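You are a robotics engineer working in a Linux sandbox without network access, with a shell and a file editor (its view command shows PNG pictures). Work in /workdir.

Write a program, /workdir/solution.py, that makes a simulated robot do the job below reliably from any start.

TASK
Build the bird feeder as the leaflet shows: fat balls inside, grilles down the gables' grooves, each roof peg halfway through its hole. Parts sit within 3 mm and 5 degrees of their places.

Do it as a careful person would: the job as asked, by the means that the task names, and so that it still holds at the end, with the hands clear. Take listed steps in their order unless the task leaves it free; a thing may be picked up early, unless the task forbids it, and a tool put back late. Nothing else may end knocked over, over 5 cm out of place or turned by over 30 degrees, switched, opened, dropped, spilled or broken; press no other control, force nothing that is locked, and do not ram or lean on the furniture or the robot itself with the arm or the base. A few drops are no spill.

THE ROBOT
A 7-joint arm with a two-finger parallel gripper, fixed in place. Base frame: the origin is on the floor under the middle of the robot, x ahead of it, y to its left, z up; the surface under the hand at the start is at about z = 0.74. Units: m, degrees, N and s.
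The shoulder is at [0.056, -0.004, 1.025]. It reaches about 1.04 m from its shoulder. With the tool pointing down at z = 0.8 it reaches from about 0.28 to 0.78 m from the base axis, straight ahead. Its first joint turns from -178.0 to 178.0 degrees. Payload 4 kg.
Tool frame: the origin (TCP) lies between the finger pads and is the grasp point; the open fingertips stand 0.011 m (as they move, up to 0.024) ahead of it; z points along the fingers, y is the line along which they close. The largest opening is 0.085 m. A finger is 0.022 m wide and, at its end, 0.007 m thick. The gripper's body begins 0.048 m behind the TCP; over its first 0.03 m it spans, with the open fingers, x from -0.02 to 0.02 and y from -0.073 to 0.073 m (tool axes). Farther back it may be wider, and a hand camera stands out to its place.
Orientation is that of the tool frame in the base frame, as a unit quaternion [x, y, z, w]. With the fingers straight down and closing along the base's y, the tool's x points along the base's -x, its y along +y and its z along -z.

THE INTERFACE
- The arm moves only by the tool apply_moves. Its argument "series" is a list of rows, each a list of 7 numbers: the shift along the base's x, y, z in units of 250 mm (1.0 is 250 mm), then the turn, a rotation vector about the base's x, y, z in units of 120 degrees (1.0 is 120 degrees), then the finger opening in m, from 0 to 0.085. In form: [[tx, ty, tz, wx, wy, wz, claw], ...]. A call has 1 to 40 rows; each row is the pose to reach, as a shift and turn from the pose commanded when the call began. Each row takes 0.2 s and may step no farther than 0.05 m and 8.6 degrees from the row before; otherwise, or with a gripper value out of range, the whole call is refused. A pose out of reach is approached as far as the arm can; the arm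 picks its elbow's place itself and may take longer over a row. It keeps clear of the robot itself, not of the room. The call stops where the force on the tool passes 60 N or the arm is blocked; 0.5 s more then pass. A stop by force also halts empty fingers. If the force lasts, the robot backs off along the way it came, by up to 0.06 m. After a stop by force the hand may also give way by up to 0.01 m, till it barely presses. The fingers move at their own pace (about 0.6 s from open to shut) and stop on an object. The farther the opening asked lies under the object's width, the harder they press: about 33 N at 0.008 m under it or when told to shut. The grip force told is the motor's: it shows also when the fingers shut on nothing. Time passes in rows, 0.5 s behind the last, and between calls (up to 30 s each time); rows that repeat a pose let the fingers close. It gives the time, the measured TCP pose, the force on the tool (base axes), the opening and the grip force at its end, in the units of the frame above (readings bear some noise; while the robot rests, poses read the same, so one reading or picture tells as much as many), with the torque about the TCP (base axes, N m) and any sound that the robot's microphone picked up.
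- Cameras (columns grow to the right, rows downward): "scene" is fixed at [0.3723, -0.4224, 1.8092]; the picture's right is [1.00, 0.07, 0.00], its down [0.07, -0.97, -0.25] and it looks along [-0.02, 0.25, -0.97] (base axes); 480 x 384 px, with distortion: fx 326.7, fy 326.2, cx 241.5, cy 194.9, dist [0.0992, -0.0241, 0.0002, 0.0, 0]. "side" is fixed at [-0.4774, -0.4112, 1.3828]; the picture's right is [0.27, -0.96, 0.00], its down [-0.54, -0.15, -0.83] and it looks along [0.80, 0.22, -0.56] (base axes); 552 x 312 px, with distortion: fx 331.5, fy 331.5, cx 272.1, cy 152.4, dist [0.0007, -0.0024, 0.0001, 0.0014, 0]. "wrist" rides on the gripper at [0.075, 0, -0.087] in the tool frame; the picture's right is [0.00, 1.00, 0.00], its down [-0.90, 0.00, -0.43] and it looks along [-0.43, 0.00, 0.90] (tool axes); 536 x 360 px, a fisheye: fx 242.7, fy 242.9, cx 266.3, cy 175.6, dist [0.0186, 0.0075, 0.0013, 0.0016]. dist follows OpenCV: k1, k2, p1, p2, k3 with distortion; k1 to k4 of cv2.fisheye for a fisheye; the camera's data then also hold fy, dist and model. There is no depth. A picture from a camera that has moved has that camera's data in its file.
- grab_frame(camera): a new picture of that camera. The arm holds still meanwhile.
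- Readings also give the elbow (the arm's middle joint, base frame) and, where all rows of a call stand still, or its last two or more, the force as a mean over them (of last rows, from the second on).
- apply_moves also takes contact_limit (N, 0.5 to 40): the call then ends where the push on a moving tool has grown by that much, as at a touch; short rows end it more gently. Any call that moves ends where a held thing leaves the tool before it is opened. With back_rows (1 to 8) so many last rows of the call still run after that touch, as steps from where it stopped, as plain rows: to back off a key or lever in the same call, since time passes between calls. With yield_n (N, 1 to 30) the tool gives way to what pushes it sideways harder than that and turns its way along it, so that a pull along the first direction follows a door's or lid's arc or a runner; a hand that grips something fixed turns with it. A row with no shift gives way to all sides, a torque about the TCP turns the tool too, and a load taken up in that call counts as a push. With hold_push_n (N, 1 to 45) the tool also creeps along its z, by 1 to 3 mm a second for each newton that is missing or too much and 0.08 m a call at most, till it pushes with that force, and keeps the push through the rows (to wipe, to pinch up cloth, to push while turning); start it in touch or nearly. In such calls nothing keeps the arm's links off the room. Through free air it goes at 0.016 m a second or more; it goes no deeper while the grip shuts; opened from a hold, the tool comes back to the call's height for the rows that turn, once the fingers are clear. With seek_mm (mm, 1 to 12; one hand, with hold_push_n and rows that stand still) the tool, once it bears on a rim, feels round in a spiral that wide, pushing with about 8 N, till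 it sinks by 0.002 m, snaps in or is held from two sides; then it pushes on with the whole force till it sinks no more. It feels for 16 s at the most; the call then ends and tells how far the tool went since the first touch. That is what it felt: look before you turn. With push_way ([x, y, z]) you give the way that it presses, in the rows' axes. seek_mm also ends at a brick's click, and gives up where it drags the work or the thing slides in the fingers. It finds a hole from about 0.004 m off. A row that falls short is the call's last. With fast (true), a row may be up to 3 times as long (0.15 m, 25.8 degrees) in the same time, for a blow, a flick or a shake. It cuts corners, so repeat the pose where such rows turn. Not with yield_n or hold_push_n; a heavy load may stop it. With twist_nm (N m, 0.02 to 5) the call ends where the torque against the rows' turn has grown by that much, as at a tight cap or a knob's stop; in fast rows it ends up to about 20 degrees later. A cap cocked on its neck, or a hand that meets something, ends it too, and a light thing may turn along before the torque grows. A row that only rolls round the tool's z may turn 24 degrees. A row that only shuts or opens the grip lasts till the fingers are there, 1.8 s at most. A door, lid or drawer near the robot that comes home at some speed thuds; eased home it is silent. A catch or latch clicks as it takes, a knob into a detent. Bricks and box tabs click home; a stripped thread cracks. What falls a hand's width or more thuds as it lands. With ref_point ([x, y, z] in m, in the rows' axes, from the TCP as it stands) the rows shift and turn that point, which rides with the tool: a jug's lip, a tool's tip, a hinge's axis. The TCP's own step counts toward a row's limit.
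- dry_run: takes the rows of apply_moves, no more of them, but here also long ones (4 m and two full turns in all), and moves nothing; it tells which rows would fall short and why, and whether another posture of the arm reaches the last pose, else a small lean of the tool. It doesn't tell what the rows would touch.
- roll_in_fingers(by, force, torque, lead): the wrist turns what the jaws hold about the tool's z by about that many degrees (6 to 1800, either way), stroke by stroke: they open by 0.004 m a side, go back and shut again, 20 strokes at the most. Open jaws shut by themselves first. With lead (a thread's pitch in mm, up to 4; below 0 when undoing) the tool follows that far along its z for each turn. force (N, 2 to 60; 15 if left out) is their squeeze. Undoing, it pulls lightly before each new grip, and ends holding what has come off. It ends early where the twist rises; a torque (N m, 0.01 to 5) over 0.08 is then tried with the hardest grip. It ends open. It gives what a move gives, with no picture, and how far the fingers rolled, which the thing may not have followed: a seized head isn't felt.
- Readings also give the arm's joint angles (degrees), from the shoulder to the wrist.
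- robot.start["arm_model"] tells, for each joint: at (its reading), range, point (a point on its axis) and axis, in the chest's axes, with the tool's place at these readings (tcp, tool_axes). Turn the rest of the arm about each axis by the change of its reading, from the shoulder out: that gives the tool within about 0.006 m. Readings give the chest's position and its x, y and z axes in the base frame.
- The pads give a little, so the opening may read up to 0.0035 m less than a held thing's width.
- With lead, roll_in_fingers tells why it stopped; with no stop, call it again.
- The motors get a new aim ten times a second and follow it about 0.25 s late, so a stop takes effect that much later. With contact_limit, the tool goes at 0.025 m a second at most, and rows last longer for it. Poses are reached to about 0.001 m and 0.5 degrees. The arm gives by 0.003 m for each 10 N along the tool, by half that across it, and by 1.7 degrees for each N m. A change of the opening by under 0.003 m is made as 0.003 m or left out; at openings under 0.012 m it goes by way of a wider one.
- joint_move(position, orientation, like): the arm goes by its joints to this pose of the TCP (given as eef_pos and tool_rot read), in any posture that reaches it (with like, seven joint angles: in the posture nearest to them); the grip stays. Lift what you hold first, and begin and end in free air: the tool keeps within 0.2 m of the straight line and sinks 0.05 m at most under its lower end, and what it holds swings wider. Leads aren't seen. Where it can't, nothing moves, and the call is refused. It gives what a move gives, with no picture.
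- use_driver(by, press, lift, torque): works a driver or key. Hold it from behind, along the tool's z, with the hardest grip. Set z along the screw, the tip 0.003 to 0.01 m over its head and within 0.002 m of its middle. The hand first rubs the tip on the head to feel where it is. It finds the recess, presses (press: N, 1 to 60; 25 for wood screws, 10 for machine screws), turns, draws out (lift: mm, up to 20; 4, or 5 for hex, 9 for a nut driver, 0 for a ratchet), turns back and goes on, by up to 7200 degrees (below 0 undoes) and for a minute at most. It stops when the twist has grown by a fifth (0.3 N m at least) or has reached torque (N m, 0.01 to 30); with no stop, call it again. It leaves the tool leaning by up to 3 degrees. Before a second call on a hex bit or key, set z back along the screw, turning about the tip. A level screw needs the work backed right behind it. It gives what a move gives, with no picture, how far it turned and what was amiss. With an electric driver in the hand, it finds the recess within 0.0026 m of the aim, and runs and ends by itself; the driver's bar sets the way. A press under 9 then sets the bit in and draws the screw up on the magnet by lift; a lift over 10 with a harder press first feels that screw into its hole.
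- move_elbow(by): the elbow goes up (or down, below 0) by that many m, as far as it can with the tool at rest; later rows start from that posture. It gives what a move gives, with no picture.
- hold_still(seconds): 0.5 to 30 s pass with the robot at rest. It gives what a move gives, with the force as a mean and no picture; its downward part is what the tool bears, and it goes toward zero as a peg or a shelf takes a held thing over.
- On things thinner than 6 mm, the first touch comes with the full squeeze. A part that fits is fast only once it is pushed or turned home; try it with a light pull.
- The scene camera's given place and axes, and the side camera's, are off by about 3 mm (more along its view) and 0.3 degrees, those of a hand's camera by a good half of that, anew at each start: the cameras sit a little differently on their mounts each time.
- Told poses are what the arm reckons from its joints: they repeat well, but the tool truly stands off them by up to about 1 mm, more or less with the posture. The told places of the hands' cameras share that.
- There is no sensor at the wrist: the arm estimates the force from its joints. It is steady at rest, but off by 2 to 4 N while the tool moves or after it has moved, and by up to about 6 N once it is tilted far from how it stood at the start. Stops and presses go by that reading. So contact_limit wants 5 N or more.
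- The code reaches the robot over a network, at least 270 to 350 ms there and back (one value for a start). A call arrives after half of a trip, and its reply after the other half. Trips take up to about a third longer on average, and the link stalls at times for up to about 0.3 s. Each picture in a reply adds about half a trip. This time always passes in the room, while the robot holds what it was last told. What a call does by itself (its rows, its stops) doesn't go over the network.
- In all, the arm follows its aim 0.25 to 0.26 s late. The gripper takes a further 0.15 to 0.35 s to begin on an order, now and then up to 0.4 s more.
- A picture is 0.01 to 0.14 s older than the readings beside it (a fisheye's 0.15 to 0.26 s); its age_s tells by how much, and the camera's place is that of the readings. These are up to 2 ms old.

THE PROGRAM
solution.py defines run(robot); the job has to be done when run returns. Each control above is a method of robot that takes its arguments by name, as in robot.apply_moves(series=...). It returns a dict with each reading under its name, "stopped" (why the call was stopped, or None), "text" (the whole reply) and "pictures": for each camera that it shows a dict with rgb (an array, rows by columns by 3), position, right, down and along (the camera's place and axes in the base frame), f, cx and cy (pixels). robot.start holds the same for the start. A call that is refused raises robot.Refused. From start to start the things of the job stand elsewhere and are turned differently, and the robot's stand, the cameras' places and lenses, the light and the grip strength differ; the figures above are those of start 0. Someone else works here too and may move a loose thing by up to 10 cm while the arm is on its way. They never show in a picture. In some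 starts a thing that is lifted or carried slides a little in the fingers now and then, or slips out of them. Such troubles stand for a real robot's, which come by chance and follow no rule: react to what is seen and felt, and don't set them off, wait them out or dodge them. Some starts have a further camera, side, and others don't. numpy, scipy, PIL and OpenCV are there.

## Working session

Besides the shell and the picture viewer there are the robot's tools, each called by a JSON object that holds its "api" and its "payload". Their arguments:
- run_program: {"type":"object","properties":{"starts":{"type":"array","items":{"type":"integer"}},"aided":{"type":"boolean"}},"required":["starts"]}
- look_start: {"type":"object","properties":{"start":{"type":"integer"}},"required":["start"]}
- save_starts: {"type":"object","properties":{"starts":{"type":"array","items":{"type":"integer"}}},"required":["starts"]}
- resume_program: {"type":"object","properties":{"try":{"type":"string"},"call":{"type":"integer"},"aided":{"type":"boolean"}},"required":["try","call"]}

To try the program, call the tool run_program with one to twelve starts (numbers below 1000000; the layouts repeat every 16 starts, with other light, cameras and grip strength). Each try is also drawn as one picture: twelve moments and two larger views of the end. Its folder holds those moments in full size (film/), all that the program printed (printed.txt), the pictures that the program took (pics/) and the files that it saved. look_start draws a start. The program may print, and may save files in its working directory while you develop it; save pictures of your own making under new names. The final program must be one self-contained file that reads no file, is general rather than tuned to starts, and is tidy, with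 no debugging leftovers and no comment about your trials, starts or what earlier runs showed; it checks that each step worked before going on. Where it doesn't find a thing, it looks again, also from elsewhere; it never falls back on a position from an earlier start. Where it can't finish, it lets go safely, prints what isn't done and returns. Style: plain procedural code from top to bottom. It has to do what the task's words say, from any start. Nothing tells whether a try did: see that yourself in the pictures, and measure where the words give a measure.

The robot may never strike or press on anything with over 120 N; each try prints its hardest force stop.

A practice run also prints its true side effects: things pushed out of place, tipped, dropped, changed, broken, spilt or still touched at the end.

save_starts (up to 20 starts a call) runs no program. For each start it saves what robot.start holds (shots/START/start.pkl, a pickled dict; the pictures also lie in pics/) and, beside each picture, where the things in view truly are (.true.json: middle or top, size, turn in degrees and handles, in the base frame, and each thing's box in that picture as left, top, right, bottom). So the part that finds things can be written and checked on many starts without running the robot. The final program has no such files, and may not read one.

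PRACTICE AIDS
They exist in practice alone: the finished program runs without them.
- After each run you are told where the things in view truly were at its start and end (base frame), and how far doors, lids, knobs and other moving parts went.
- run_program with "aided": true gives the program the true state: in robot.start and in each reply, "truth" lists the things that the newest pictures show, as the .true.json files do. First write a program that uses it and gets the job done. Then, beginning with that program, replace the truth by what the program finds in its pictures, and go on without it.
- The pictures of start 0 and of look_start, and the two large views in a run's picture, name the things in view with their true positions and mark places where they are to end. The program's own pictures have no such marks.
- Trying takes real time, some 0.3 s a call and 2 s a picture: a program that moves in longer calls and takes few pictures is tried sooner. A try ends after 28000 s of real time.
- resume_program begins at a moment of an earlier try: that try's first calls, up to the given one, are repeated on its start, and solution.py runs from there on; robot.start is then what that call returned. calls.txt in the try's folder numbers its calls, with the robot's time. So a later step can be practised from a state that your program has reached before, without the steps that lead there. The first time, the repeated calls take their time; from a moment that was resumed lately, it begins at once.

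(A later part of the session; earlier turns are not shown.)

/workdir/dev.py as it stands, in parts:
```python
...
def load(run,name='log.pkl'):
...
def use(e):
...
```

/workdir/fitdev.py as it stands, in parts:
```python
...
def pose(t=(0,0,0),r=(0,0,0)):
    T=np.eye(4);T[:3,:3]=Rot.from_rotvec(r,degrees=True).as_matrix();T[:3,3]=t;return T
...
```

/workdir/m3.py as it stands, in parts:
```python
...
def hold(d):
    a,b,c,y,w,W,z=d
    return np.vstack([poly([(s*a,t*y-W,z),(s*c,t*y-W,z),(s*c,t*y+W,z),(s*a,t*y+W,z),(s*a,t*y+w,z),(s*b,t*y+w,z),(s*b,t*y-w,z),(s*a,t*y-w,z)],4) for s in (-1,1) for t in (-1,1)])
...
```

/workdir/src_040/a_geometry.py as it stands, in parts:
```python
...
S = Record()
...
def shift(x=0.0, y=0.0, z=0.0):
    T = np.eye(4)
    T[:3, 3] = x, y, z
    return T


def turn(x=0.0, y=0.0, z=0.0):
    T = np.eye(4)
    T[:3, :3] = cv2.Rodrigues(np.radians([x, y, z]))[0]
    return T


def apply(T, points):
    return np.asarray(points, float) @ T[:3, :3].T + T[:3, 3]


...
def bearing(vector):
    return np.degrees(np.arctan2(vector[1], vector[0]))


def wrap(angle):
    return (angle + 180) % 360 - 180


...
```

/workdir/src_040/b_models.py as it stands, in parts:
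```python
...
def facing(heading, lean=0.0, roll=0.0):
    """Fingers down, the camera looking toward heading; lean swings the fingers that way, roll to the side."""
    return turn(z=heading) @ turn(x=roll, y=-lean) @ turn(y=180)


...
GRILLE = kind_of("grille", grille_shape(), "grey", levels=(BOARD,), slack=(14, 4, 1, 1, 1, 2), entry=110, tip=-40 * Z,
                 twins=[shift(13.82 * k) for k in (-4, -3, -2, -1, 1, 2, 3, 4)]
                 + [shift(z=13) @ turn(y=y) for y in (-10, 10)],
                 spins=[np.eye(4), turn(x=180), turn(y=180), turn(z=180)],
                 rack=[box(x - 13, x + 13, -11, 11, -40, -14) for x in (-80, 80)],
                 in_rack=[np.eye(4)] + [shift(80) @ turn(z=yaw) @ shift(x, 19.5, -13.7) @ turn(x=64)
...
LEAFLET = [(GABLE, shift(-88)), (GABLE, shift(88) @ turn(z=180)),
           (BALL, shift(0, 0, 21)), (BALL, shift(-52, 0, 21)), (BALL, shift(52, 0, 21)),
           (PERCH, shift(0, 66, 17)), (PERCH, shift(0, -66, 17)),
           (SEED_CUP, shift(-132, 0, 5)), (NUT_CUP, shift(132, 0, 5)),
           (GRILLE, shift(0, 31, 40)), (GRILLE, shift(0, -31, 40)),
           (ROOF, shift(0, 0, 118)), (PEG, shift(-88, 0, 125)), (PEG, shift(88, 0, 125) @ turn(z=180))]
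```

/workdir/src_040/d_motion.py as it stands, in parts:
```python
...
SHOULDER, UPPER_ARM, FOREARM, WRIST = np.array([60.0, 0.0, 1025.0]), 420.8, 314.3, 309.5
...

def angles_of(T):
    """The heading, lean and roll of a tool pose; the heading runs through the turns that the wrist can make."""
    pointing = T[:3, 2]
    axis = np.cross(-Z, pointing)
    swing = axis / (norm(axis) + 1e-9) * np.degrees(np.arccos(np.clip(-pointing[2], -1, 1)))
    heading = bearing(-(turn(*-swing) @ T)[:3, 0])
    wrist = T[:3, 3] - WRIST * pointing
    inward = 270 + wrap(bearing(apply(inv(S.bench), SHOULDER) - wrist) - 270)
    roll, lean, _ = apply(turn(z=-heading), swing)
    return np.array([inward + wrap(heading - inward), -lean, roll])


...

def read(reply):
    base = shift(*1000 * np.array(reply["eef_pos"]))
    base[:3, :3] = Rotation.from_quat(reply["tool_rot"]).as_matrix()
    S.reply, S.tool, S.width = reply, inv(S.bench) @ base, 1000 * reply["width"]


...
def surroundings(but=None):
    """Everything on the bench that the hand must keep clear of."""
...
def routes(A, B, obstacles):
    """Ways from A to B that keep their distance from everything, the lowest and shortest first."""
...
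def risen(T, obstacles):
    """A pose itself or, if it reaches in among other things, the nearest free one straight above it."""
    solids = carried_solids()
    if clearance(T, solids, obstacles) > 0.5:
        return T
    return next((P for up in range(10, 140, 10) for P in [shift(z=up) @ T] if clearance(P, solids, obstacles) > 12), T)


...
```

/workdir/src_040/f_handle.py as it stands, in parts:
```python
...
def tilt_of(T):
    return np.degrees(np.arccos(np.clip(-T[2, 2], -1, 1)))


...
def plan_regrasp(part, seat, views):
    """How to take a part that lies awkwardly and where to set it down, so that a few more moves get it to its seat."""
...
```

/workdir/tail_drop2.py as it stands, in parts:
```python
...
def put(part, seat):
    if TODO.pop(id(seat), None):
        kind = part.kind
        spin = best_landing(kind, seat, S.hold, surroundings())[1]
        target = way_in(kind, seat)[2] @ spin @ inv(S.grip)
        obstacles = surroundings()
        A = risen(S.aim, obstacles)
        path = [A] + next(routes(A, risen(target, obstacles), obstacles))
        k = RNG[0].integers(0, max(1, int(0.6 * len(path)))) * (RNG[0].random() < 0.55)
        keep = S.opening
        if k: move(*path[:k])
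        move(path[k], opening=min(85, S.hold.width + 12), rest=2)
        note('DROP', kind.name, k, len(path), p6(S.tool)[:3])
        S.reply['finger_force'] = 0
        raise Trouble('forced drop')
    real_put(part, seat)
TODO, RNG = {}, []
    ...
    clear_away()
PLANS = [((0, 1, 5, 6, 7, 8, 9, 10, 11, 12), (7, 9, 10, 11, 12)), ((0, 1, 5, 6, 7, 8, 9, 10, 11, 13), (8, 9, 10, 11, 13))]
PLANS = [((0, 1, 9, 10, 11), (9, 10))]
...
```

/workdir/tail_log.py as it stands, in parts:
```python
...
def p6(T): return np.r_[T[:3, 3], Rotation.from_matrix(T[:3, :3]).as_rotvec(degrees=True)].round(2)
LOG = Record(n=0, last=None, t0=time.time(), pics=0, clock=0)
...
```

```bash
cd /workdir; PYTHONPATH=. python - <<'E'
from sub import sub
s=open('src/d_motion.py').read()
old=s[s.index('def angles_of(T):'):s.index('def read(reply):')]
new='''def joints_for(T):
    """The joint angles that reach a tool pose with the elbow up, and how far the wrist is from the shoulder."""
    B = S.bench @ T
    wrist = B[:3, 3] - WRIST * B[:3, 2] - SHOULDER
    span = norm(wrist)
    elbow, raised, sunk = np.degrees(np.arccos(np.clip([
        (span ** 2 - UPPER_ARM ** 2 - FOREARM ** 2) / (2 * UPPER_ARM * FOREARM),
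        (UPPER_ARM ** 2 + span ** 2 - FOREARM ** 2) / (2 * UPPER_ARM * span), wrist[2] / span], -1, 1)))
    hand = (turn(z=bearing(wrist)) @ turn(y=sunk - raised + elbow))[:3, :3].T @ B[:3, :3]
    twist, bend = bearing(hand[:, 2]), np.degrees(np.arccos(np.clip(hand[2, 2], -1, 1)))
    return [bearing(wrist), sunk - raised, 0.0, elbow, -twist, bend, wrap(180 - bearing((-hand[2, 0], hand[2, 1])))], span


def posture(T, reach=716):
    """The joint angles for a tool pose, or None if they are too near a limit."""
    joints, span = joints_for(T)
    twist, bend, spin = np.abs(joints[4:])
    return joints if 250 < span < reach and 12 < bend < 112 and twist <= max(85, 45 + bend) and spin <= 165 else None


def angles_of(T):
    """The heading, lean and roll of a tool pose; the heading runs through the turns that the last joint can make."""
    pointing = T[:3, 2]
    axis = np.cross(-Z, pointing)
    swing = axis / (norm(axis) + 1e-9) * np.degrees(np.arccos(np.clip(-pointing[2], -1, 1)))
    heading = bearing(-(turn(*-swing) @ T)[:3, 0])
    wrist = T[:3, 3] - WRIST * pointing
    wound = 270 + wrap(bearing(apply(inv(S.bench), SHOULDER) - wrist) - 270) + joints_for(T)[0][6]
    roll, lean, _ = apply(turn(z=-heading), swing)
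    return np.array([wound + wrap(heading - wound), -lean, roll])


'''
open('src/d_motion.py','w').write(s.replace(old,new))
E
python t_4014b.py | sed -n '7,40p'
cat > t_2203.py <<'E'
exec(open('dev.py').read())
L=[e for e in load('038_start2203') if 550<e['call']<560]
e=L[-1];print([x['call'] for x in L]);use(e)
g=[p for p in S.parts if p.kind is GRILLE and p.seat is None][0];S.searches=1
def J(P):
    return np.round(joints_for(P)[0]), bool(posture(P,728))
e=L[-2];use(e);g=[p for p in S.parts if p.kind is GRILLE and p.seat is None][0]
g.pose=shift(-212.55,-66.06,-2.39)@turn(-90.68,-90.81,52.65)
plan,stand=plan_regrasp(g,LEAFLET[10][1],[])
T=g.pose@plan.spin@plan.hold.tool;print(angles_of(T),J(T))
S.held,S.hold,S.grip,S.width=g,plan.hold,inv(plan.hold.tool),4
A=shift(z=35)@T;B=shift(z=40)@stand@inv(S.grip);obstacles=surroundings()
A,B=risen(A,obstacles),risen(B,obstacles)
for path in islice(routes(A,B,obstacles),1):
    for P in [A]+path: print(p6(P)[:3].round(),angles_of(P).round(),*J(P))
E
python t_2203.py
```

```text
       [ 0.,  0.,  0.,  1.]]), opening=20)
regrasp 116 10 15 42
[-182.32 -146.31   15.66   91.82  -87.31  -50.84] [92.88 -0.55 60.9 ] [-38.  57.   0. 121. -92.  61. -93.] [-273.58  -34.52   16.     -0.     -0.    179.88] [359.88   0.     0.  ] [-2. 55.  0. 59.  0. 66. 46.]
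to grasp
[-206. -123.  123.] [169.  13.   7.] [ -11.   32.    0.   95.  -19.   51. -123.]
[-189. -128.  101.] [149.  10.  21.] [ -18.   36.    0.   94.  -28.   56. -131.]
[-172. -134.   77.] [128.   6.  36.] [ -27.   40.    0.  100.  -44.   57. -129.]
[-168. -136.   72.] [123.   5.  40.] [ -30.   41.    0.  103.  -49.   56. -126.]
[-160. -138.   60.] [113.   3.  47.] [ -35.   44.    0.  109.  -60.   56. -119.]
[-151. -141.   49.] [103.   1.  54.] [ -39.   48.    0.  115.  -72.   57. -109.]
[-143. -144.   38.] [93. -1. 61.] [-44.  53.   0. 122. -85.  61. -96.]
to stand
[-187. -162.   60.] [104.  -1.  58.] [ -36.   49.    0.  116.  -76.   61. -108.]
[-194. -185.   75.] [120.  -0.  55.] [ -31.   47.    0.  107.  -60.   65. -118.]
[-203. -176.   78.] [140.  -0.  50.] [ -25.   51.    0.   88.  -43.   77. -126.]
[-216. -165.   83.] [168.  -0.  44.] [ -15.   57.    0.   66.  -27.   93. -124.]
[-228. -153.   87.] [195.  -0.  38.] [  -7.   62.    0.   49.  -14.  104. -112.]
[-240. -142.   92.] [223.  -0.  31.] [  1.  62.   0.  45.  -1. 104. -93.]
[-250. -133.   95.] [244.  -0.  27.] [  5.  58.   0.  49.   6.  98. -77.]
[-256. -127.   98.] [257.  -0.  23.] [  7.  55.   0.  55.  10.  91. -67.]
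[-262. -122.  100.] [271.  -0.  20.] [  9.  52.   0.  60.  12.  84. -56.]
[-271. -113.  103.] [292.  -0.  16.] [  9.  47.   0.  68.  14.  74. -37.]
[-284. -101.  108.] [319.  -0.   9.] [ 7. 43.  0. 73. 10. 64. -7.]
[-294.  -71.  104.] [344.  -0.   4.] [ 2. 46.  0. 68.  4. 64. 25.]
[-299.  -47.   97.] [355.  -0.   1.] [-1. 50.  0. 61.  1. 68. 40.]
[-302.  -34.   94.] [360.   0.   0.] [-2. 52.  0. 56.  0. 71. 46.]
False [92.88 -0.55 60.9 ] [-38.  51.   0. 122. -90.  61. -98.] True True
False [359.88   0.     0.  ] [-2. 53.  0. 57.  0. 70. 46.] True True
[552, 554]
regrasp 158 2 9 42
[90.08 -0.18 60.06] (array([   6.,   57.,    0.,  140., -104.,   63.,  -72.]), True)
[-169. -116.   58.] [90. -0. 60.] [   6.   50.    0.  141. -101.   62.  -78.] True
[-171. -115.   71.] [95. -0. 59.] [  7.  45.   0. 137. -93.  59. -87.] True
[-174. -115.   84.] [99. -0. 58.] [  8.  42.   0. 133. -86.  58. -95.] True
[-179. -114.  111.] [108.  -0.  56.] [  10.   37.    0.  125.  -71.   60. -110.] True
[-184. -113.  138.] [117.  -0.  54.] [  13.   34.    0.  117.  -60.   65. -121.] True
[-188. -113.  139.] [124.  -0.  53.] [  16.   36.    0.  111.  -54.   68. -124.] True
[-192. -112.  140.] [131.  -0.  51.] [  18.   37.    0.  106.  -49.   72. -126.] True
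[-200. -111.  143.] [145.  -0.  48.] [  23.   40.    0.   95.  -40.   79. -128.] True
[-208. -110.  145.] [159.  -0.  45.] [  29.   43.    0.   85.  -32.   86. -127.] True
[-216. -108.  148.] [173.  -0.  42.] [  34.   46.    0.   76.  -26.   92. -124.] True
[-224. -107.  150.] [187.  -0.  39.] [  39.   48.    0.   69.  -20.   97. -119.] True
[-232. -106.  153.] [201.  -0.  35.] [  44.   49.    0.   63.  -13.  101. -112.] True
[-240. -104.  155.] [215.  -0.  32.] [  48.   49.    0.   60.   -7.  102. -103.] True
[-248. -103.  158.] [228.  -0.  29.] [ 53.  49.   0.  60.  -2. 101. -94.] True
[-256. -102.  160.] [242.  -0.  26.] [ 56.  47.   0.  61.   3.  98. -84.] True
[-260. -101.  162.] [249.  -0.  25.] [ 58.  46.   0.  63.   5.  96. -79.] True
[-264. -101.  163.] [256.  -0.  23.] [ 59.  44.   0.  65.   7.  93. -74.] True
[-268. -100.  164.] [263.  -0.  22.] [ 60.  43.   0.  67.   8.  90. -68.] True
[-271.  -99.  165.] [270.  -0.  20.] [ 61.  42.   0.  69.  10.  88. -63.] True
[-275.  -99.  166.] [277.  -0.  18.] [ 62.  40.   0.  71.  11.  85. -57.] True
[-279.  -98.  168.] [284.  -0.  17.] [ 63.  39.   0.  73.  11.  82. -51.] True
[-287.  -97.  170.] [298.  -0.  14.] [ 63.  36.   0.  76.  12.  76. -38.] True
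[-295.  -95.  173.] [312.  -0.  11.] [ 62.  34.   0.  79.  11.  71. -24.] True
[-303.  -94.  175.] [326.  -0.   8.] [61. 32.  0. 80.  8. 68. -8.] True
[-307.  -93.  177.] [333.  -0.   6.] [60. 32.  0. 80.  7. 67. -0.] True
[-310.  -93.  165.] [337.  -0.   5.] [60. 33.  0. 81.  5. 65.  5.] True
[-315.  -92.  141.] [346.  -0.   3.] [59. 35.  0. 82.  3. 62. 16.] True
[-320.  -91.  118.] [355.  -0.   1.] [58. 37.  0. 83.  1. 60. 27.] True
[-323.  -91.  106.] [360.  -0.   0.] [58. 39.  0. 82.  0. 59. 32.] True
[-323.  -91.  106.] [360.  -0.   0.] [58. 39.  0. 82.  0. 59. 32.] True
```

```bash
cd /workdir; cat > t_ang.py <<'E'
exec(open('dev.py').read())
new_a,new_p=angles_of,posture
old={};s=open('src_040/d_motion.py').read();old=dict(globals());exec(s[s.index('def angles_of(T):'):s.index('def read(reply):')],old)
rng=np.random.default_rng(0);n=bad=0;dif=[]
for b in (shift(502,-255,776)@turn(z=-135),shift(435,125,776)@turn(z=-90),shift(396,-361,776)@turn(z=-135)):
    S.bench=b
    for _ in range(4000):
        a=(rng.uniform(90,450),rng.normal(0,22),rng.normal(0,22))
        T=shift(rng.uniform(-350,350),rng.uniform(-250,80),rng.uniform(0,250))@facing(*a)
        p,q=new_p(T),old['posture'](T)
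        bad+=(p is None)!=(q is None) or (p is not None and not np.allclose(p,q))
        if p:
            n+=1
            if norm(new_a(T)-old['angles_of'](T))>1e-6: dif.append((tilt_of(T),p[6]))
print(n,bad,len(dif),np.round(sorted(dif)[:8]))
E
python t_ang.py
python - <<'E'
s=open('/workdir/tail_drop2.py').read()
s=s[:s.index('PLANS = [((0, 1, 5')]
s+='''PLANS = [((0, 1, 9, 10), (9, 10)), ((0, 1, 9, 10), (10,)), ((0, 1, 9, 10), (9,)), ((0, 1, 9, 10), (1, 10))]
real_try = try_step
def try_step(kind, seat):
    if time.time() - LOG.t0 > 1900: raise KeyError('time cap')
    return real_try(kind, seat)
'''
s=s.replace("(RNG[0].random() < 0.55)","(RNG[0].random() < 0.45)")
open('/workdir/tail_drop3.py','w').write(s)
E
python build.py log drop3
```

```text
9215 0 175 [[  11.  164.]
 [  17. -162.]
 [  17.  165.]
 [  17.  162.]
 [  18.  157.]
 [  18. -163.]
 [  18.  151.]
 [  19. -158.]]
1891 lines
```

{"api": "run_program", "payload": {"starts": [2203,2300,2301,2302,2303,2304,2305,2306,2307,2309,2310,2314], "aided": true}}

```text
start 2203: the program ran to its end; ended at 552 s after 268 calls; force stops 0; side effects: none; picture: runs/041_start2203/film.png
truly, at the start (base frame, m): green gable middle [0.495, 0.425, 0.832], turned -90.0 degrees; wire grille middle [0.4, 0.399, 0.792], turned -90.0 degrees; short roof peg middle [0.295, 0.047, 0.767], turned -90.0 degrees; long perch middle [0.295, 0.21, 0.767], turned -90.0 degrees; sunflower seed cup middle [0.199, 0.437, 0.762], turned -119.0 degrees; green gable middle [0.495, 0.355, 0.832], turned 90.0 degrees; wire grille middle [0.345, 0.399, 0.792], turned -90.0 degrees; short roof peg middle [0.25, 0.047, 0.767], turned -90.0 degrees; long perch middle [0.25, 0.21, 0.767], turned -90.0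 degrees; peanut cup middle [0.453, 0.475, 0.767], turned -21.0 degrees; fat ball middle [0.255, -0.04, 0.781], turned -90.0 degrees; fat ball middle [0.255, -0.12, 0.781], turned -90.0 degrees; fat ball middle [0.193, -0.251, 0.764], turned -35.0 degrees; red feeder roof middle [0.425, -0.15, 0.78], turned 0.0 degrees; feeder floor middle [0.435, 0.125, 0.776], turned -90.0 degrees; joinery board middle [0.38, 0.125, 0.759], turned -90.0 degrees
truly, at the end (base frame, m): green gable middle [0.435, 0.037, 0.838], turned -90.0 degrees; wire grille middle [0.466, 0.124, 0.816], turned -90.0 degrees; short roof peg middle [0.295, 0.047, 0.767], turned -90.0 degrees; long perch middle [0.295, 0.21, 0.767], turned -90.0 degrees; sunflower seed cup middle [0.199, 0.437, 0.762], turned -119.0 degrees; green gable middle [0.435, 0.213, 0.838], turned 89.0 degrees; wire grille middle [0.404, 0.126, 0.816], turned -90.0 degrees; short roof peg middle [0.25, 0.047, 0.767], turned -90.0 degrees; long perch middle [0.25, 0.21, 0.767], turned -90.0 degrees; peanut cup middle [0.453, 0.475, 0.767], turned -21.0 degrees; fat ball middle [0.255, -0.04, 0.781], turned -90.0 degrees; fat ball middle [0.255, -0.12, 0.781], turned -90.0 degrees; fat ball middle [0.193, -0.251, 0.764], turned -35.0 degrees; red feeder roof middle [0.425, -0.15, 0.78], turned 0.0 degrees; joinery board middle [0.38, 0.125, 0.759], turned -90.0 degrees; feeder floor middle [0.435, 0.125, 0.776], turned -90.0 degrees

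start 2300: the program ran to its end; ended at 527 s after 252 calls; force stops 0; side effects: none; picture: runs/041_start2300/film.png
truly, at the start (base frame, m): green gable middle [0.686, -0.156, 0.832], turned -135.0 degrees; wire grille middle [0.6, -0.107, 0.792], turned -135.0 degrees; short roof peg middle [0.277, -0.281, 0.767], turned -135.0 degrees; long perch middle [0.392, -0.166, 0.767], turned -135.0 degrees; sunflower seed cup middle [0.574, 0.018, 0.767], turned -155.0 degrees; green gable middle [0.636, -0.205, 0.832], turned 45.0 degrees; wire grille middle [0.561, -0.068, 0.792], turned -135.0 degrees; short roof peg middle [0.245, -0.25, 0.767], turned -135.0 degrees; long perch middle [0.361, -0.134, 0.767], turned -135.0 degrees; peanut cup middle [0.483, 0.058, 0.763], turned 38.0 degrees; fat ball middle [0.187, -0.315, 0.781], turned -135.0 degrees; fat ball middle [0.131, -0.371, 0.781], turned -135.0 degrees; fat ball middle [0.074, -0.428, 0.781], turned -135.0 degrees; red feeder roof middle [0.23, -0.513, 0.78], turned -45.0 degrees
truly, at the end (base frame, m): green gable middle [0.369, -0.387, 0.838], turned -135.0 degrees; wire grille middle [0.453, -0.346, 0.816], turned 45.0 degrees; short roof peg middle [0.277, -0.281, 0.767], turned -135.0 degrees; long perch middle [0.392, -0.166, 0.767], turned -135.0 degrees; sunflower seed cup middle [0.574, 0.018, 0.767], turned -155.0 degrees; green gable middle [0.493, -0.263, 0.838], turned 45.0 degrees; wire grille middle [0.408, -0.303, 0.816], turned -135.0 degrees; short roof peg middle [0.245, -0.25, 0.767], turned -135.0 degrees; long perch middle [0.361, -0.134, 0.767], turned -135.0 degrees; peanut cup middle [0.483, 0.059, 0.763], turned 37.0 degrees; fat ball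 middle [0.187, -0.315, 0.781], turned -135.0 degrees; fat ball middle [0.131, -0.371, 0.781], turned -135.0 degrees; fat ball middle [0.074, -0.428, 0.781], turned -135.0 degrees; red feeder roof middle [0.23, -0.513, 0.78], turned -45.0 degrees; joinery board middle [0.393, -0.287, 0.759], turned -135.0 degrees; feeder floor middle [0.431, -0.326, 0.776], turned -135.0 degrees

start 2301: the program ran to its end; ended at 703 s after 296 calls; force stops 0; side effects: none; picture: runs/041_start2301/film.png
truly, at the start (base frame, m): green gable middle [0.721, -0.12, 0.832], turned -135.0 degrees; wire grille middle [0.636, -0.072, 0.792], turned -135.0 degrees; short roof peg middle [0.312, -0.246, 0.767], turned -135.0 degrees; long perch middle [0.428, -0.131, 0.767], turned -135.0 degrees; sunflower seed cup middle [0.563, 0.105, 0.767], turned 131.0 degrees; green gable middle [0.672, -0.17, 0.832], turned 45.0 degrees; wire grille middle [0.597, -0.033, 0.792], turned -135.0 degrees; short roof peg middle [0.281, -0.214, 0.767], turned -135.0 degrees; long perch middle [0.396, -0.099, 0.767], turned -135.0 degrees; peanut cup middle [0.735, -0.049, 0.767], turned 14.0 degrees; fat ball middle [0.275, -0.328, 0.776], turned -145.0 degrees; fat ball middle [0.166, -0.336, 0.781], turned -135.0 degrees; fat ball middle [0.053, -0.392, 0.776], turned 104.0 degrees; red feeder roof middle [0.265, -0.477, 0.78], turned -45.0 degrees; joinery board middle [0.428, -0.251, 0.759], turned -135.0 degrees; feeder floor middle [0.467, -0.29, 0.776], turned -135.0 degrees
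truly, at the end (base frame, m): green gable middle [0.404, -0.352, 0.838], turned -135.0 degrees; wire grille middle [0.488, -0.311, 0.816], turned -135.0 degrees; short roof peg middle [0.312, -0.246, 0.767], turned -135.0 degrees; long perch middle [0.428, -0.131, 0.767], turned -135.0 degrees; sunflower seed cup middle [0.563, 0.105, 0.767], turned 131.0 degrees; green gable middle [0.529, -0.227, 0.838], turned 45.0 degrees; wire grille middle [0.445, -0.268, 0.816], turned 45.0 degrees; short roof peg middle [0.281, -0.214, 0.767], turned -135.0 degrees; long perch middle [0.396, -0.099, 0.767], turned -135.0 degrees; peanut cup middle [0.735, -0.049, 0.767], turned 14.0 degrees; fat ball middle [0.275, -0.328, 0.776], turned -145.0 degrees; fat ball middle [0.166, -0.336, 0.781], turned -135.0 degrees; fat ball middle [0.053, -0.392, 0.776], turned 104.0 degrees; red feeder roof middle [0.265, -0.477, 0.78], turned -45.0 degrees; joinery board middle [0.428, -0.251, 0.759], turned -135.0 degrees; feeder floor middle [0.467, -0.29, 0.776], turned -135.0 degrees

start 2302: the program ran to its end; ended at 572 s after 270 calls; force stops 0; side effects: none; picture: runs/041_start2302/film.png
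truly, at the start (base frame, m): green gable middle [0.757, -0.085, 0.832], turned -135.0 degrees; wire grille middle [0.671, -0.036, 0.792], turned -135.0 degrees; short roof peg middle [0.348, -0.211, 0.767], turned -135.0 degrees; long perch middle [0.463, -0.096, 0.767], turned -135.0 degrees; sunflower seed cup middle [0.56, 0.075, 0.767], turned 52.0 degrees; green gable middle [0.707, -0.134, 0.832], turned 45.0 degrees; wire grille middle [0.632, 0.003, 0.792], turned -135.0 degrees; short roof peg middle [0.316, -0.179, 0.767], turned -135.0 degrees; long perch middle [0.431, -0.064, 0.767], turned -135.0 degrees; peanut cup middle [0.428, 0.007, 0.762], turned -160.0 degrees; fat ball middle [0.258, -0.244, 0.781], turned -135.0 degrees; fat ball middle [0.201, -0.301, 0.781], turned -135.0 degrees; fat ball middle [0.145, -0.357, 0.781], turned -135.0 degrees; red feeder roof middle [0.3, -0.442, 0.78], turned -45.0 degrees; joinery board middle [0.463, -0.216, 0.759], turned -135.0 degrees; feeder floor middle [0.502, -0.255, 0.776], turned -135.0 degrees
truly, at the end (base frame, m): green gable middle [0.44, -0.317, 0.838], turned -135.0 degrees; wire grille middle [0.525, -0.277, 0.816], turned -135.0 degrees; short roof peg middle [0.348, -0.211, 0.767], turned -135.0 degrees; long perch middle [0.463, -0.096, 0.767], turned -135.0 degrees; sunflower seed cup middle [0.56, 0.075, 0.767], turned 52.0 degrees; green gable middle [0.565, -0.193, 0.838], turned 45.0 degrees; wire grille middle [0.482, -0.233, 0.816], turned -135.0 degrees; short roof peg middle [0.316, -0.179, 0.767], turned -135.0 degrees; long perch middle [0.431, -0.064, 0.767], turned -135.0 degrees; peanut cup middle [0.428, 0.007, 0.762], turned -161.0 degrees; fat ball middle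 [0.258, -0.244, 0.781], turned -135.0 degrees; fat ball middle [0.201, -0.301, 0.781], turned -135.0 degrees; fat ball middle [0.145, -0.357, 0.781], turned -135.0 degrees; red feeder roof middle [0.3, -0.442, 0.78], turned -45.0 degrees; joinery board middle [0.463, -0.216, 0.759], turned -135.0 degrees; feeder floor middle [0.502, -0.255, 0.776], turned -135.0 degrees

start 2303: the program ran to its end; ended at 804 s after 356 calls; force stops 0; side effects: none; picture: runs/041_start2303/film.png
truly, at the start (base frame, m): green gable middle [0.686, -0.085, 0.832], turned -135.0 degrees; wire grille middle [0.6, -0.036, 0.792], turned -135.0 degrees; short roof peg middle [0.277, -0.211, 0.767], turned -135.0 degrees; long perch middle [0.392, -0.096, 0.767], turned -135.0 degrees; sunflower seed cup middle [0.704, -0.011, 0.767], turned -24.0 degrees; green gable middle [0.636, -0.134, 0.832], turned 45.0 degrees; wire grille middle [0.561, 0.003, 0.792], turned -135.0 degrees; short roof peg middle [0.245, -0.179, 0.767], turned -135.0 degrees; long perch middle [0.361, -0.064, 0.767], turned -135.0 degrees; peanut cup middle [0.742, -0.077, 0.767], turned -113.0 degrees; fat ball middle [0.187, -0.244, 0.781], turned -135.0 degrees; fat ball middle [0.131, -0.301, 0.781], turned -135.0 degrees; fat ball middle [0.035, -0.34, 0.776], turned 111.0 degrees; red feeder roof middle [0.23, -0.442, 0.78], turned -45.0 degrees; joinery board middle [0.393, -0.216, 0.759], turned -135.0 degrees; feeder floor middle [0.431, -0.255, 0.776], turned -135.0 degrees
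truly, at the end (base frame, m): green gable middle [0.369, -0.317, 0.838], turned -134.0 degrees; wire grille middle [0.453, -0.277, 0.816], turned 45.0 degrees; short roof peg middle [0.277, -0.211, 0.767], turned -135.0 degrees; long perch middle [0.392, -0.096, 0.767], turned -135.0 degrees; sunflower seed cup middle [0.704, -0.011, 0.767], turned -24.0 degrees; green gable middle [0.493, -0.193, 0.838], turned 45.0 degrees; wire grille middle [0.409, -0.234, 0.816], turned 45.0 degrees; short roof peg middle [0.245, -0.179, 0.767], turned -135.0 degrees; long perch middle [0.361, -0.064, 0.767], turned -135.0 degrees; peanut cup middle [0.742, -0.077, 0.767], turned -113.0 degrees; fat ball middle [0.187, -0.244, 0.781], turned -135.0 degrees; fat ball middle [0.131, -0.301, 0.781], turned -135.0 degrees; fat ball middle [0.035, -0.34, 0.776], turned 111.0 degrees; red feeder roof middle [0.23, -0.442, 0.78], turned -45.0 degrees; joinery board middle [0.393, -0.216, 0.759], turned -135.0 degrees; feeder floor middle [0.431, -0.255, 0.776], turned -135.0 degrees

start 2304: the program ran to its end; ended at 438 s after 196 calls; force stops 0; side effects: none; picture: runs/041_start2304/film.png
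truly, at the start (base frame, m): green gable middle [0.651, -0.12, 0.832], turned -135.0 degrees; wire grille middle [0.565, -0.072, 0.792], turned -135.0 degrees; short roof peg middle [0.242, -0.246, 0.767], turned -135.0 degrees; long perch middle [0.357, -0.131, 0.767], turned -135.0 degrees; sunflower seed cup middle [0.675, -0.055, 0.767], turned -81.0 degrees; green gable middle [0.601, -0.17, 0.832], turned 45.0 degrees; wire grille middle [0.526, -0.033, 0.792], turned -135.0 degrees; short roof peg middle [0.21, -0.214, 0.767], turned -135.0 degrees; long perch middle [0.325, -0.099, 0.767], turned -135.0 degrees; peanut cup middle [0.4, 0.03, 0.767], turned 1.0 degrees; fat ball middle [0.152, -0.279, 0.781], turned -135.0 degrees; fat ball middle [0.063, -0.31, 0.776], turned 135.0 degrees; fat ball middle [-0.01, -0.402, 0.776], turned 77.0 degrees; red feeder roof middle [0.194, -0.477, 0.78], turned -45.0 degrees; joinery board middle [0.357, -0.251, 0.759], turned -135.0 degrees; feeder floor middle [0.396, -0.29, 0.776], turned -135.0 degrees
truly, at the end (base frame, m): green gable middle [0.334, -0.352, 0.838], turned -135.0 degrees; wire grille middle [0.417, -0.312, 0.816], turned -135.0 degrees; short roof peg middle [0.242, -0.246, 0.767], turned -135.0 degrees; long perch middle [0.357, -0.131, 0.767], turned -135.0 degrees; sunflower seed cup middle [0.675, -0.055, 0.767], turned -81.0 degrees; green gable middle [0.458, -0.228, 0.838], turned 45.0 degrees; wire grille middle [0.375, -0.268, 0.816], turned -135.0 degrees; short roof peg middle [0.21, -0.214, 0.767], turned -135.0 degrees; long perch middle [0.325, -0.099, 0.767], turned -135.0 degrees; peanut cup middle [0.4, 0.03, 0.767], turned 1.0 degrees; fat ball middle [0.152, -0.279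, 0.781], turned -135.0 degrees; fat ball middle [0.063, -0.31, 0.776], turned 135.0 degrees; fat ball middle [-0.01, -0.402, 0.776], turned 77.0 degrees; red feeder roof middle [0.194, -0.477, 0.78], turned -45.0 degrees; joinery board middle [0.357, -0.251, 0.759], turned -135.0 degrees; feeder floor middle [0.396, -0.29, 0.776], turned -135.0 degrees

start 2305: the program ran to its end; ended at 495 s after 219 calls; force stops 0; side effects: none; picture: runs/041_start2305/film.png
truly, at the start (base frame, m): green gable middle [0.651, -0.12, 0.832], turned -135.0 degrees; wire grille middle [0.565, -0.072, 0.792], turned -135.0 degrees; short roof peg middle [0.242, -0.246, 0.767], turned -135.0 degrees; long perch middle [0.357, -0.131, 0.767], turned -135.0 degrees; sunflower seed cup middle [0.52, 0.087, 0.767], turned 69.0 degrees; green gable middle [0.601, -0.17, 0.832], turned 45.0 degrees; wire grille middle [0.526, -0.033, 0.792], turned -135.0 degrees; short roof peg middle [0.21, -0.214, 0.767], turned -135.0 degrees; long perch middle [0.325, -0.099, 0.767], turned -135.0 degrees; peanut cup middle [0.455, 0.049, 0.767], turned 136.0 degrees; fat ball middle [0.152, -0.279, 0.781], turned -135.0 degrees; fat ball middle [0.095, -0.336, 0.781], turned -135.0 degrees; fat ball middle [0.0, -0.41, 0.776], turned -168.0 degrees; red feeder roof middle [0.194, -0.477, 0.78], turned -45.0 degrees; joinery board middle [0.357, -0.251, 0.759], turned -135.0 degrees; feeder floor middle [0.396, -0.29, 0.776], turned -135.0 degrees
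truly, at the end (base frame, m): green gable middle [0.334, -0.353, 0.838], turned -135.0 degrees; wire grille middle [0.419, -0.313, 0.816], turned 45.0 degrees; short roof peg middle [0.242, -0.246, 0.767], turned -135.0 degrees; long perch middle [0.357, -0.131, 0.767], turned -135.0 degrees; sunflower seed cup middle [0.52, 0.087, 0.767], turned 69.0 degrees; green gable middle [0.459, -0.228, 0.838], turned 45.0 degrees; wire grille middle [0.375, -0.269, 0.816], turned 45.0 degrees; short roof peg middle [0.21, -0.214, 0.767], turned -135.0 degrees; long perch middle [0.325, -0.099, 0.767], turned -135.0 degrees; peanut cup middle [0.455, 0.049, 0.767], turned 136.0 degrees; fat ball middle [0.152, -0.279, 0.781], turned -135.0 degrees; fat ball middle [0.095, -0.336, 0.781], turned -135.0 degrees; fat ball middle [0.0, -0.41, 0.776], turned -168.0 degrees; red feeder roof middle [0.194, -0.477, 0.78], turned -45.0 degrees; joinery board middle [0.357, -0.251, 0.759], turned -135.0 degrees; feeder floor middle [0.396, -0.29, 0.776], turned -135.0 degrees

start 2306: the program ran to its end; ended at 429 s after 194 calls; force stops 0; side effects: none; picture: runs/041_start2306/film.png
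truly, at the start (base frame, m): green gable middle [0.595, 0.425, 0.832], turned -90.0 degrees; wire grille middle [0.5, 0.399, 0.792], turned -90.0 degrees; short roof peg middle [0.395, 0.047, 0.767], turned -90.0 degrees; long perch middle [0.395, 0.21, 0.767], turned -90.0 degrees; sunflower seed cup middle [0.294, 0.234, 0.761], turned -163.0 degrees; green gable middle [0.595, 0.355, 0.832], turned 90.0 degrees; wire grille middle [0.445, 0.399, 0.792], turned -90.0 degrees; short roof peg middle [0.35, 0.047, 0.767], turned -90.0 degrees; long perch middle [0.35, 0.21, 0.767], turned -90.0 degrees; peanut cup middle [0.366, 0.408, 0.767], turned 151.0 degrees; fat ball middle [0.355, -0.04, 0.781], turned -90.0 degrees; fat ball middle [0.355, -0.12, 0.781], turned -90.0 degrees; fat ball middle [0.36, -0.295, 0.764], turned 37.0 degrees; red feeder roof middle [0.539, -0.174, 0.78], turned 167.0 degrees; feeder floor middle [0.535, 0.125, 0.776], turned -90.0 degrees; joinery board middle [0.48, 0.125, 0.759], turned -90.0 degrees
truly, at the end (base frame, m): green gable middle [0.535, 0.037, 0.838], turned -91.0 degrees; wire grille middle [0.566, 0.126, 0.816], turned 90.0 degrees; short roof peg middle [0.395, 0.047, 0.767], turned -90.0 degrees; long perch middle [0.395, 0.21, 0.767], turned -90.0 degrees; sunflower seed cup middle [0.293, 0.234, 0.761], turned -163.0 degrees; green gable middle [0.535, 0.214, 0.838], turned 90.0 degrees; wire grille middle [0.505, 0.127, 0.816], turned 90.0 degrees; short roof peg middle [0.35, 0.047, 0.767], turned -90.0 degrees; long perch middle [0.35, 0.21, 0.767], turned -90.0 degrees; peanut cup middle [0.366, 0.408, 0.767], turned 151.0 degrees; fat ball middle [0.355, -0.04, 0.781], turned -90.0 degrees; fat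 ball middle [0.355, -0.12, 0.781], turned -90.0 degrees; fat ball middle [0.36, -0.295, 0.764], turned 37.0 degrees; red feeder roof middle [0.539, -0.174, 0.78], turned 167.0 degrees; joinery board middle [0.48, 0.125, 0.759], turned -90.0 degrees; feeder floor middle [0.535, 0.125, 0.776], turned -90.0 degrees

start 2307: the program ran to its end; ended at 512 s after 229 calls; force stops 0; side effects: none; picture: runs/041_start2307/film.png
truly, at the start (base frame, m): green gable middle [0.757, -0.014, 0.832], turned -135.0 degrees; wire grille middle [0.671, 0.035, 0.792], turned -135.0 degrees; short roof peg middle [0.348, -0.14, 0.767], turned -135.0 degrees; long perch middle [0.463, -0.025, 0.767], turned -135.0 degrees; sunflower seed cup middle [0.613, 0.118, 0.767], turned 169.0 degrees; green gable middle [0.707, -0.064, 0.832], turned 45.0 degrees; wire grille middle [0.632, 0.074, 0.792], turned -135.0 degrees; short roof peg middle [0.316, -0.108, 0.767], turned -135.0 degrees; long perch middle [0.431, 0.007, 0.767], turned -135.0 degrees; peanut cup middle [0.422, 0.072, 0.762], turned -63.0 degrees; fat ball middle [0.258, -0.173, 0.781], turned -135.0 degrees; fat ball middle [0.202, -0.23, 0.781], turned -135.0 degrees; fat ball middle [0.082, -0.355, 0.764], turned -54.0 degrees; red feeder roof middle [0.301, -0.371, 0.78], turned -45.0 degrees; joinery board middle [0.463, -0.145, 0.759], turned -135.0 degrees; feeder floor middle [0.502, -0.184, 0.776], turned -135.0 degrees
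truly, at the end (base frame, m): green gable middle [0.44, -0.246, 0.838], turned -135.0 degrees; wire grille middle [0.524, -0.205, 0.816], turned -135.0 degrees; short roof peg middle [0.348, -0.14, 0.767], turned -135.0 degrees; long perch middle [0.463, -0.025, 0.767], turned -135.0 degrees; sunflower seed cup middle [0.612, 0.119, 0.767], turned 168.0 degrees; green gable middle [0.564, -0.122, 0.838], turned 45.0 degrees; wire grille middle [0.48, -0.162, 0.816], turned 45.0 degrees; short roof peg middle [0.316, -0.108, 0.767], turned -135.0 degrees; long perch middle [0.431, 0.007, 0.767], turned -135.0 degrees; peanut cup middle [0.422, 0.073, 0.762], turned -62.0 degrees; fat ball middle [0.258, -0.173, 0.781], turned -135.0 degrees; fat ball middle [0.202, -0.23, 0.781], turned -135.0 degrees; fat ball middle [0.082, -0.355, 0.764], turned -54.0 degrees; red feeder roof middle [0.301, -0.371, 0.78], turned -45.0 degrees; joinery board middle [0.463, -0.145, 0.759], turned -135.0 degrees; feeder floor middle [0.502, -0.184, 0.776], turned -135.0 degrees

start 2309: the program ran to its end; ended at 1934 s after 1304 calls; force stops 0; side effects: none; picture: runs/041_start2309/film.png
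truly, at the start (base frame, m): green gable middle [0.495, 0.375, 0.832], turned -90.0 degrees; wire grille middle [0.4, 0.349, 0.792], turned -90.0 degrees; short roof peg middle [0.295, -0.003, 0.767], turned -90.0 degrees; long perch middle [0.295, 0.16, 0.767], turned -90.0 degrees; sunflower seed cup middle [0.265, 0.455, 0.763], turned 133.0 degrees; green gable middle [0.495, 0.305, 0.832], turned 90.0 degrees; wire grille middle [0.345, 0.349, 0.792], turned -90.0 degrees; short roof peg middle [0.25, -0.003, 0.767], turned -90.0 degrees; long perch middle [0.25, 0.16, 0.767], turned -90.0 degrees; peanut cup middle [0.177, 0.298, 0.76], turned 102.0 degrees; fat ball middle [0.255, -0.09, 0.781], turned -90.0 degrees; fat ball middle [0.218, -0.283, 0.776], turned 29.0 degrees; fat ball middle [0.39, -0.319, 0.764], turned 8.0 degrees; red feeder roof middle [0.425, -0.2, 0.78], turned 0.0 degrees; feeder floor middle [0.435, 0.075, 0.776], turned -90.0 degrees; joinery board middle [0.38, 0.075, 0.759], turned -90.0 degrees
truly, at the end (base frame, m): green gable middle [0.451, 0.024, 0.784], turned -172.0 degrees; wire grille middle [0.4, 0.349, 0.792], turned -90.0 degrees; short roof peg middle [0.295, -0.003, 0.767], turned -90.0 degrees; long perch middle [0.295, 0.16, 0.767], turned -90.0 degrees; sunflower seed cup middle [0.265, 0.457, 0.762], turned 129.0 degrees; green gable middle [0.435, 0.163, 0.838], turned 90.0 degrees; wire grille middle [0.345, 0.349, 0.792], turned -90.0 degrees; short roof peg middle [0.25, -0.003, 0.767], turned -90.0 degrees; long perch middle [0.25, 0.16, 0.767], turned -90.0 degrees; peanut cup middle [0.177, 0.298, 0.76], turned 102.0 degrees; fat ball middle [0.255, -0.09, 0.781], turned -90.0 degrees; fat ball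 middle [0.218, -0.283, 0.776], turned 29.0 degrees; fat ball middle [0.39, -0.319, 0.764], turned 8.0 degrees; red feeder roof middle [0.425, -0.2, 0.78], turned 0.0 degrees; joinery board middle [0.38, 0.075, 0.759], turned -90.0 degrees; feeder floor middle [0.435, 0.075, 0.776], turned -90.0 degrees

start 2310: the program ran to its end; ended at 2052 s after 726 calls; force stops 0; side effects: none; picture: runs/041_start2310/film.png
truly, at the start (base frame, m): green gable middle [0.686, -0.085, 0.832], turned -135.0 degrees; wire grille middle [0.6, -0.036, 0.792], turned -135.0 degrees; short roof peg middle [0.277, -0.211, 0.767], turned -135.0 degrees; long perch middle [0.392, -0.095, 0.767], turned -135.0 degrees; sunflower seed cup middle [0.715, 0.008, 0.761], turned -92.0 degrees; green gable middle [0.636, -0.134, 0.832], turned 45.0 degrees; wire grille middle [0.561, 0.003, 0.792], turned -135.0 degrees; short roof peg middle [0.245, -0.179, 0.767], turned -135.0 degrees; long perch middle [0.361, -0.064, 0.767], turned -135.0 degrees; peanut cup middle [0.499, 0.008, 0.767], turned -68.0 degrees; fat ball middle [0.187, -0.244, 0.781], turned -135.0 degrees; fat ball middle [0.131, -0.301, 0.781], turned -135.0 degrees; fat ball middle [-0.053, -0.399, 0.764], turned -164.0 degrees; red feeder roof middle [0.23, -0.442, 0.78], turned -45.0 degrees; feeder floor middle [0.432, -0.255, 0.776], turned -135.0 degrees; joinery board middle [0.393, -0.216, 0.759], turned -135.0 degrees
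truly, at the end (base frame, m): green gable middle [0.369, -0.317, 0.838], turned -135.0 degrees; wire grille middle [0.553, -0.159, 0.785], turned 135.0 degrees; short roof peg middle [0.277, -0.211, 0.767], turned -135.0 degrees; long perch middle [0.392, -0.095, 0.767], turned -135.0 degrees; sunflower seed cup middle [0.715, 0.009, 0.761], turned -92.0 degrees; green gable middle [0.494, -0.193, 0.838], turned 46.0 degrees; wire grille middle [0.454, -0.277, 0.816], turned 45.0 degrees; short roof peg middle [0.245, -0.179, 0.767], turned -135.0 degrees; long perch middle [0.361, -0.064, 0.767], turned -135.0 degrees; peanut cup middle [0.499, 0.008, 0.767], turned -68.0 degrees; fat ball middle [0.187, -0.244, 0.781], turned -135.0 degrees; fat ball middle [0.131, -0.301, 0.781], turned -135.0 degrees; fat ball middle [-0.053, -0.399, 0.764], turned -164.0 degrees; red feeder roof middle [0.23, -0.442, 0.78], turned -45.0 degrees; joinery board middle [0.393, -0.216, 0.759], turned -135.0 degrees; feeder floor middle [0.432, -0.255, 0.776], turned -135.0 degrees

start 2314: the program ran to its end; ended at 498 s after 235 calls; force stops 0; side effects: none; picture: runs/041_start2314/film.png
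truly, at the start (base frame, m): green gable middle [0.545, 0.375, 0.832], turned -90.0 degrees; wire grille middle [0.45, 0.349, 0.792], turned -90.0 degrees; short roof peg middle [0.345, -0.003, 0.767], turned -90.0 degrees; long perch middle [0.345, 0.16, 0.767], turned -90.0 degrees; sunflower seed cup middle [0.297, 0.429, 0.767], turned 94.0 degrees; green gable middle [0.545, 0.305, 0.832], turned 90.0 degrees; wire grille middle [0.395, 0.349, 0.792], turned -90.0 degrees; short roof peg middle [0.3, -0.003, 0.767], turned -90.0 degrees; long perch middle [0.3, 0.16, 0.767], turned -90.0 degrees; peanut cup middle [0.235, 0.155, 0.755], turned 166.0 degrees; fat ball middle [0.305, -0.09, 0.781], turned -90.0 degrees; fat ball middle [0.305, -0.17, 0.781], turned -90.0 degrees; fat ball middle [0.242, -0.375, 0.764], turned -104.0 degrees; red feeder roof middle [0.475, -0.2, 0.78], turned 0.0 degrees; feeder floor middle [0.485, 0.075, 0.776], turned -90.0 degrees; joinery board middle [0.43, 0.075, 0.759], turned -90.0 degrees
truly, at the end (base frame, m): green gable middle [0.486, -0.013, 0.838], turned -90.0 degrees; wire grille middle [0.517, 0.075, 0.816], turned -90.0 degrees; short roof peg middle [0.345, -0.003, 0.767], turned -90.0 degrees; long perch middle [0.345, 0.16, 0.767], turned -90.0 degrees; sunflower seed cup middle [0.297, 0.429, 0.767], turned 94.0 degrees; green gable middle [0.485, 0.163, 0.838], turned 90.0 degrees; wire grille middle [0.455, 0.075, 0.816], turned -90.0 degrees; short roof peg middle [0.3, -0.003, 0.767], turned -90.0 degrees; long perch middle [0.3, 0.16, 0.767], turned -90.0 degrees; peanut cup middle [0.235, 0.155, 0.755], turned 166.0 degrees; fat ball middle [0.305, -0.09, 0.781], turned -90.0 degrees; fat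 ball middle [0.305, -0.17, 0.781], turned -90.0 degrees; fat ball middle [0.242, -0.375, 0.764], turned -104.0 degrees; red feeder roof middle [0.475, -0.2, 0.78], turned 0.0 degrees; joinery board middle [0.43, 0.075, 0.759], turned -90.0 degrees; feeder floor middle [0.485, 0.075, 0.776], turned -90.0 degrees
```

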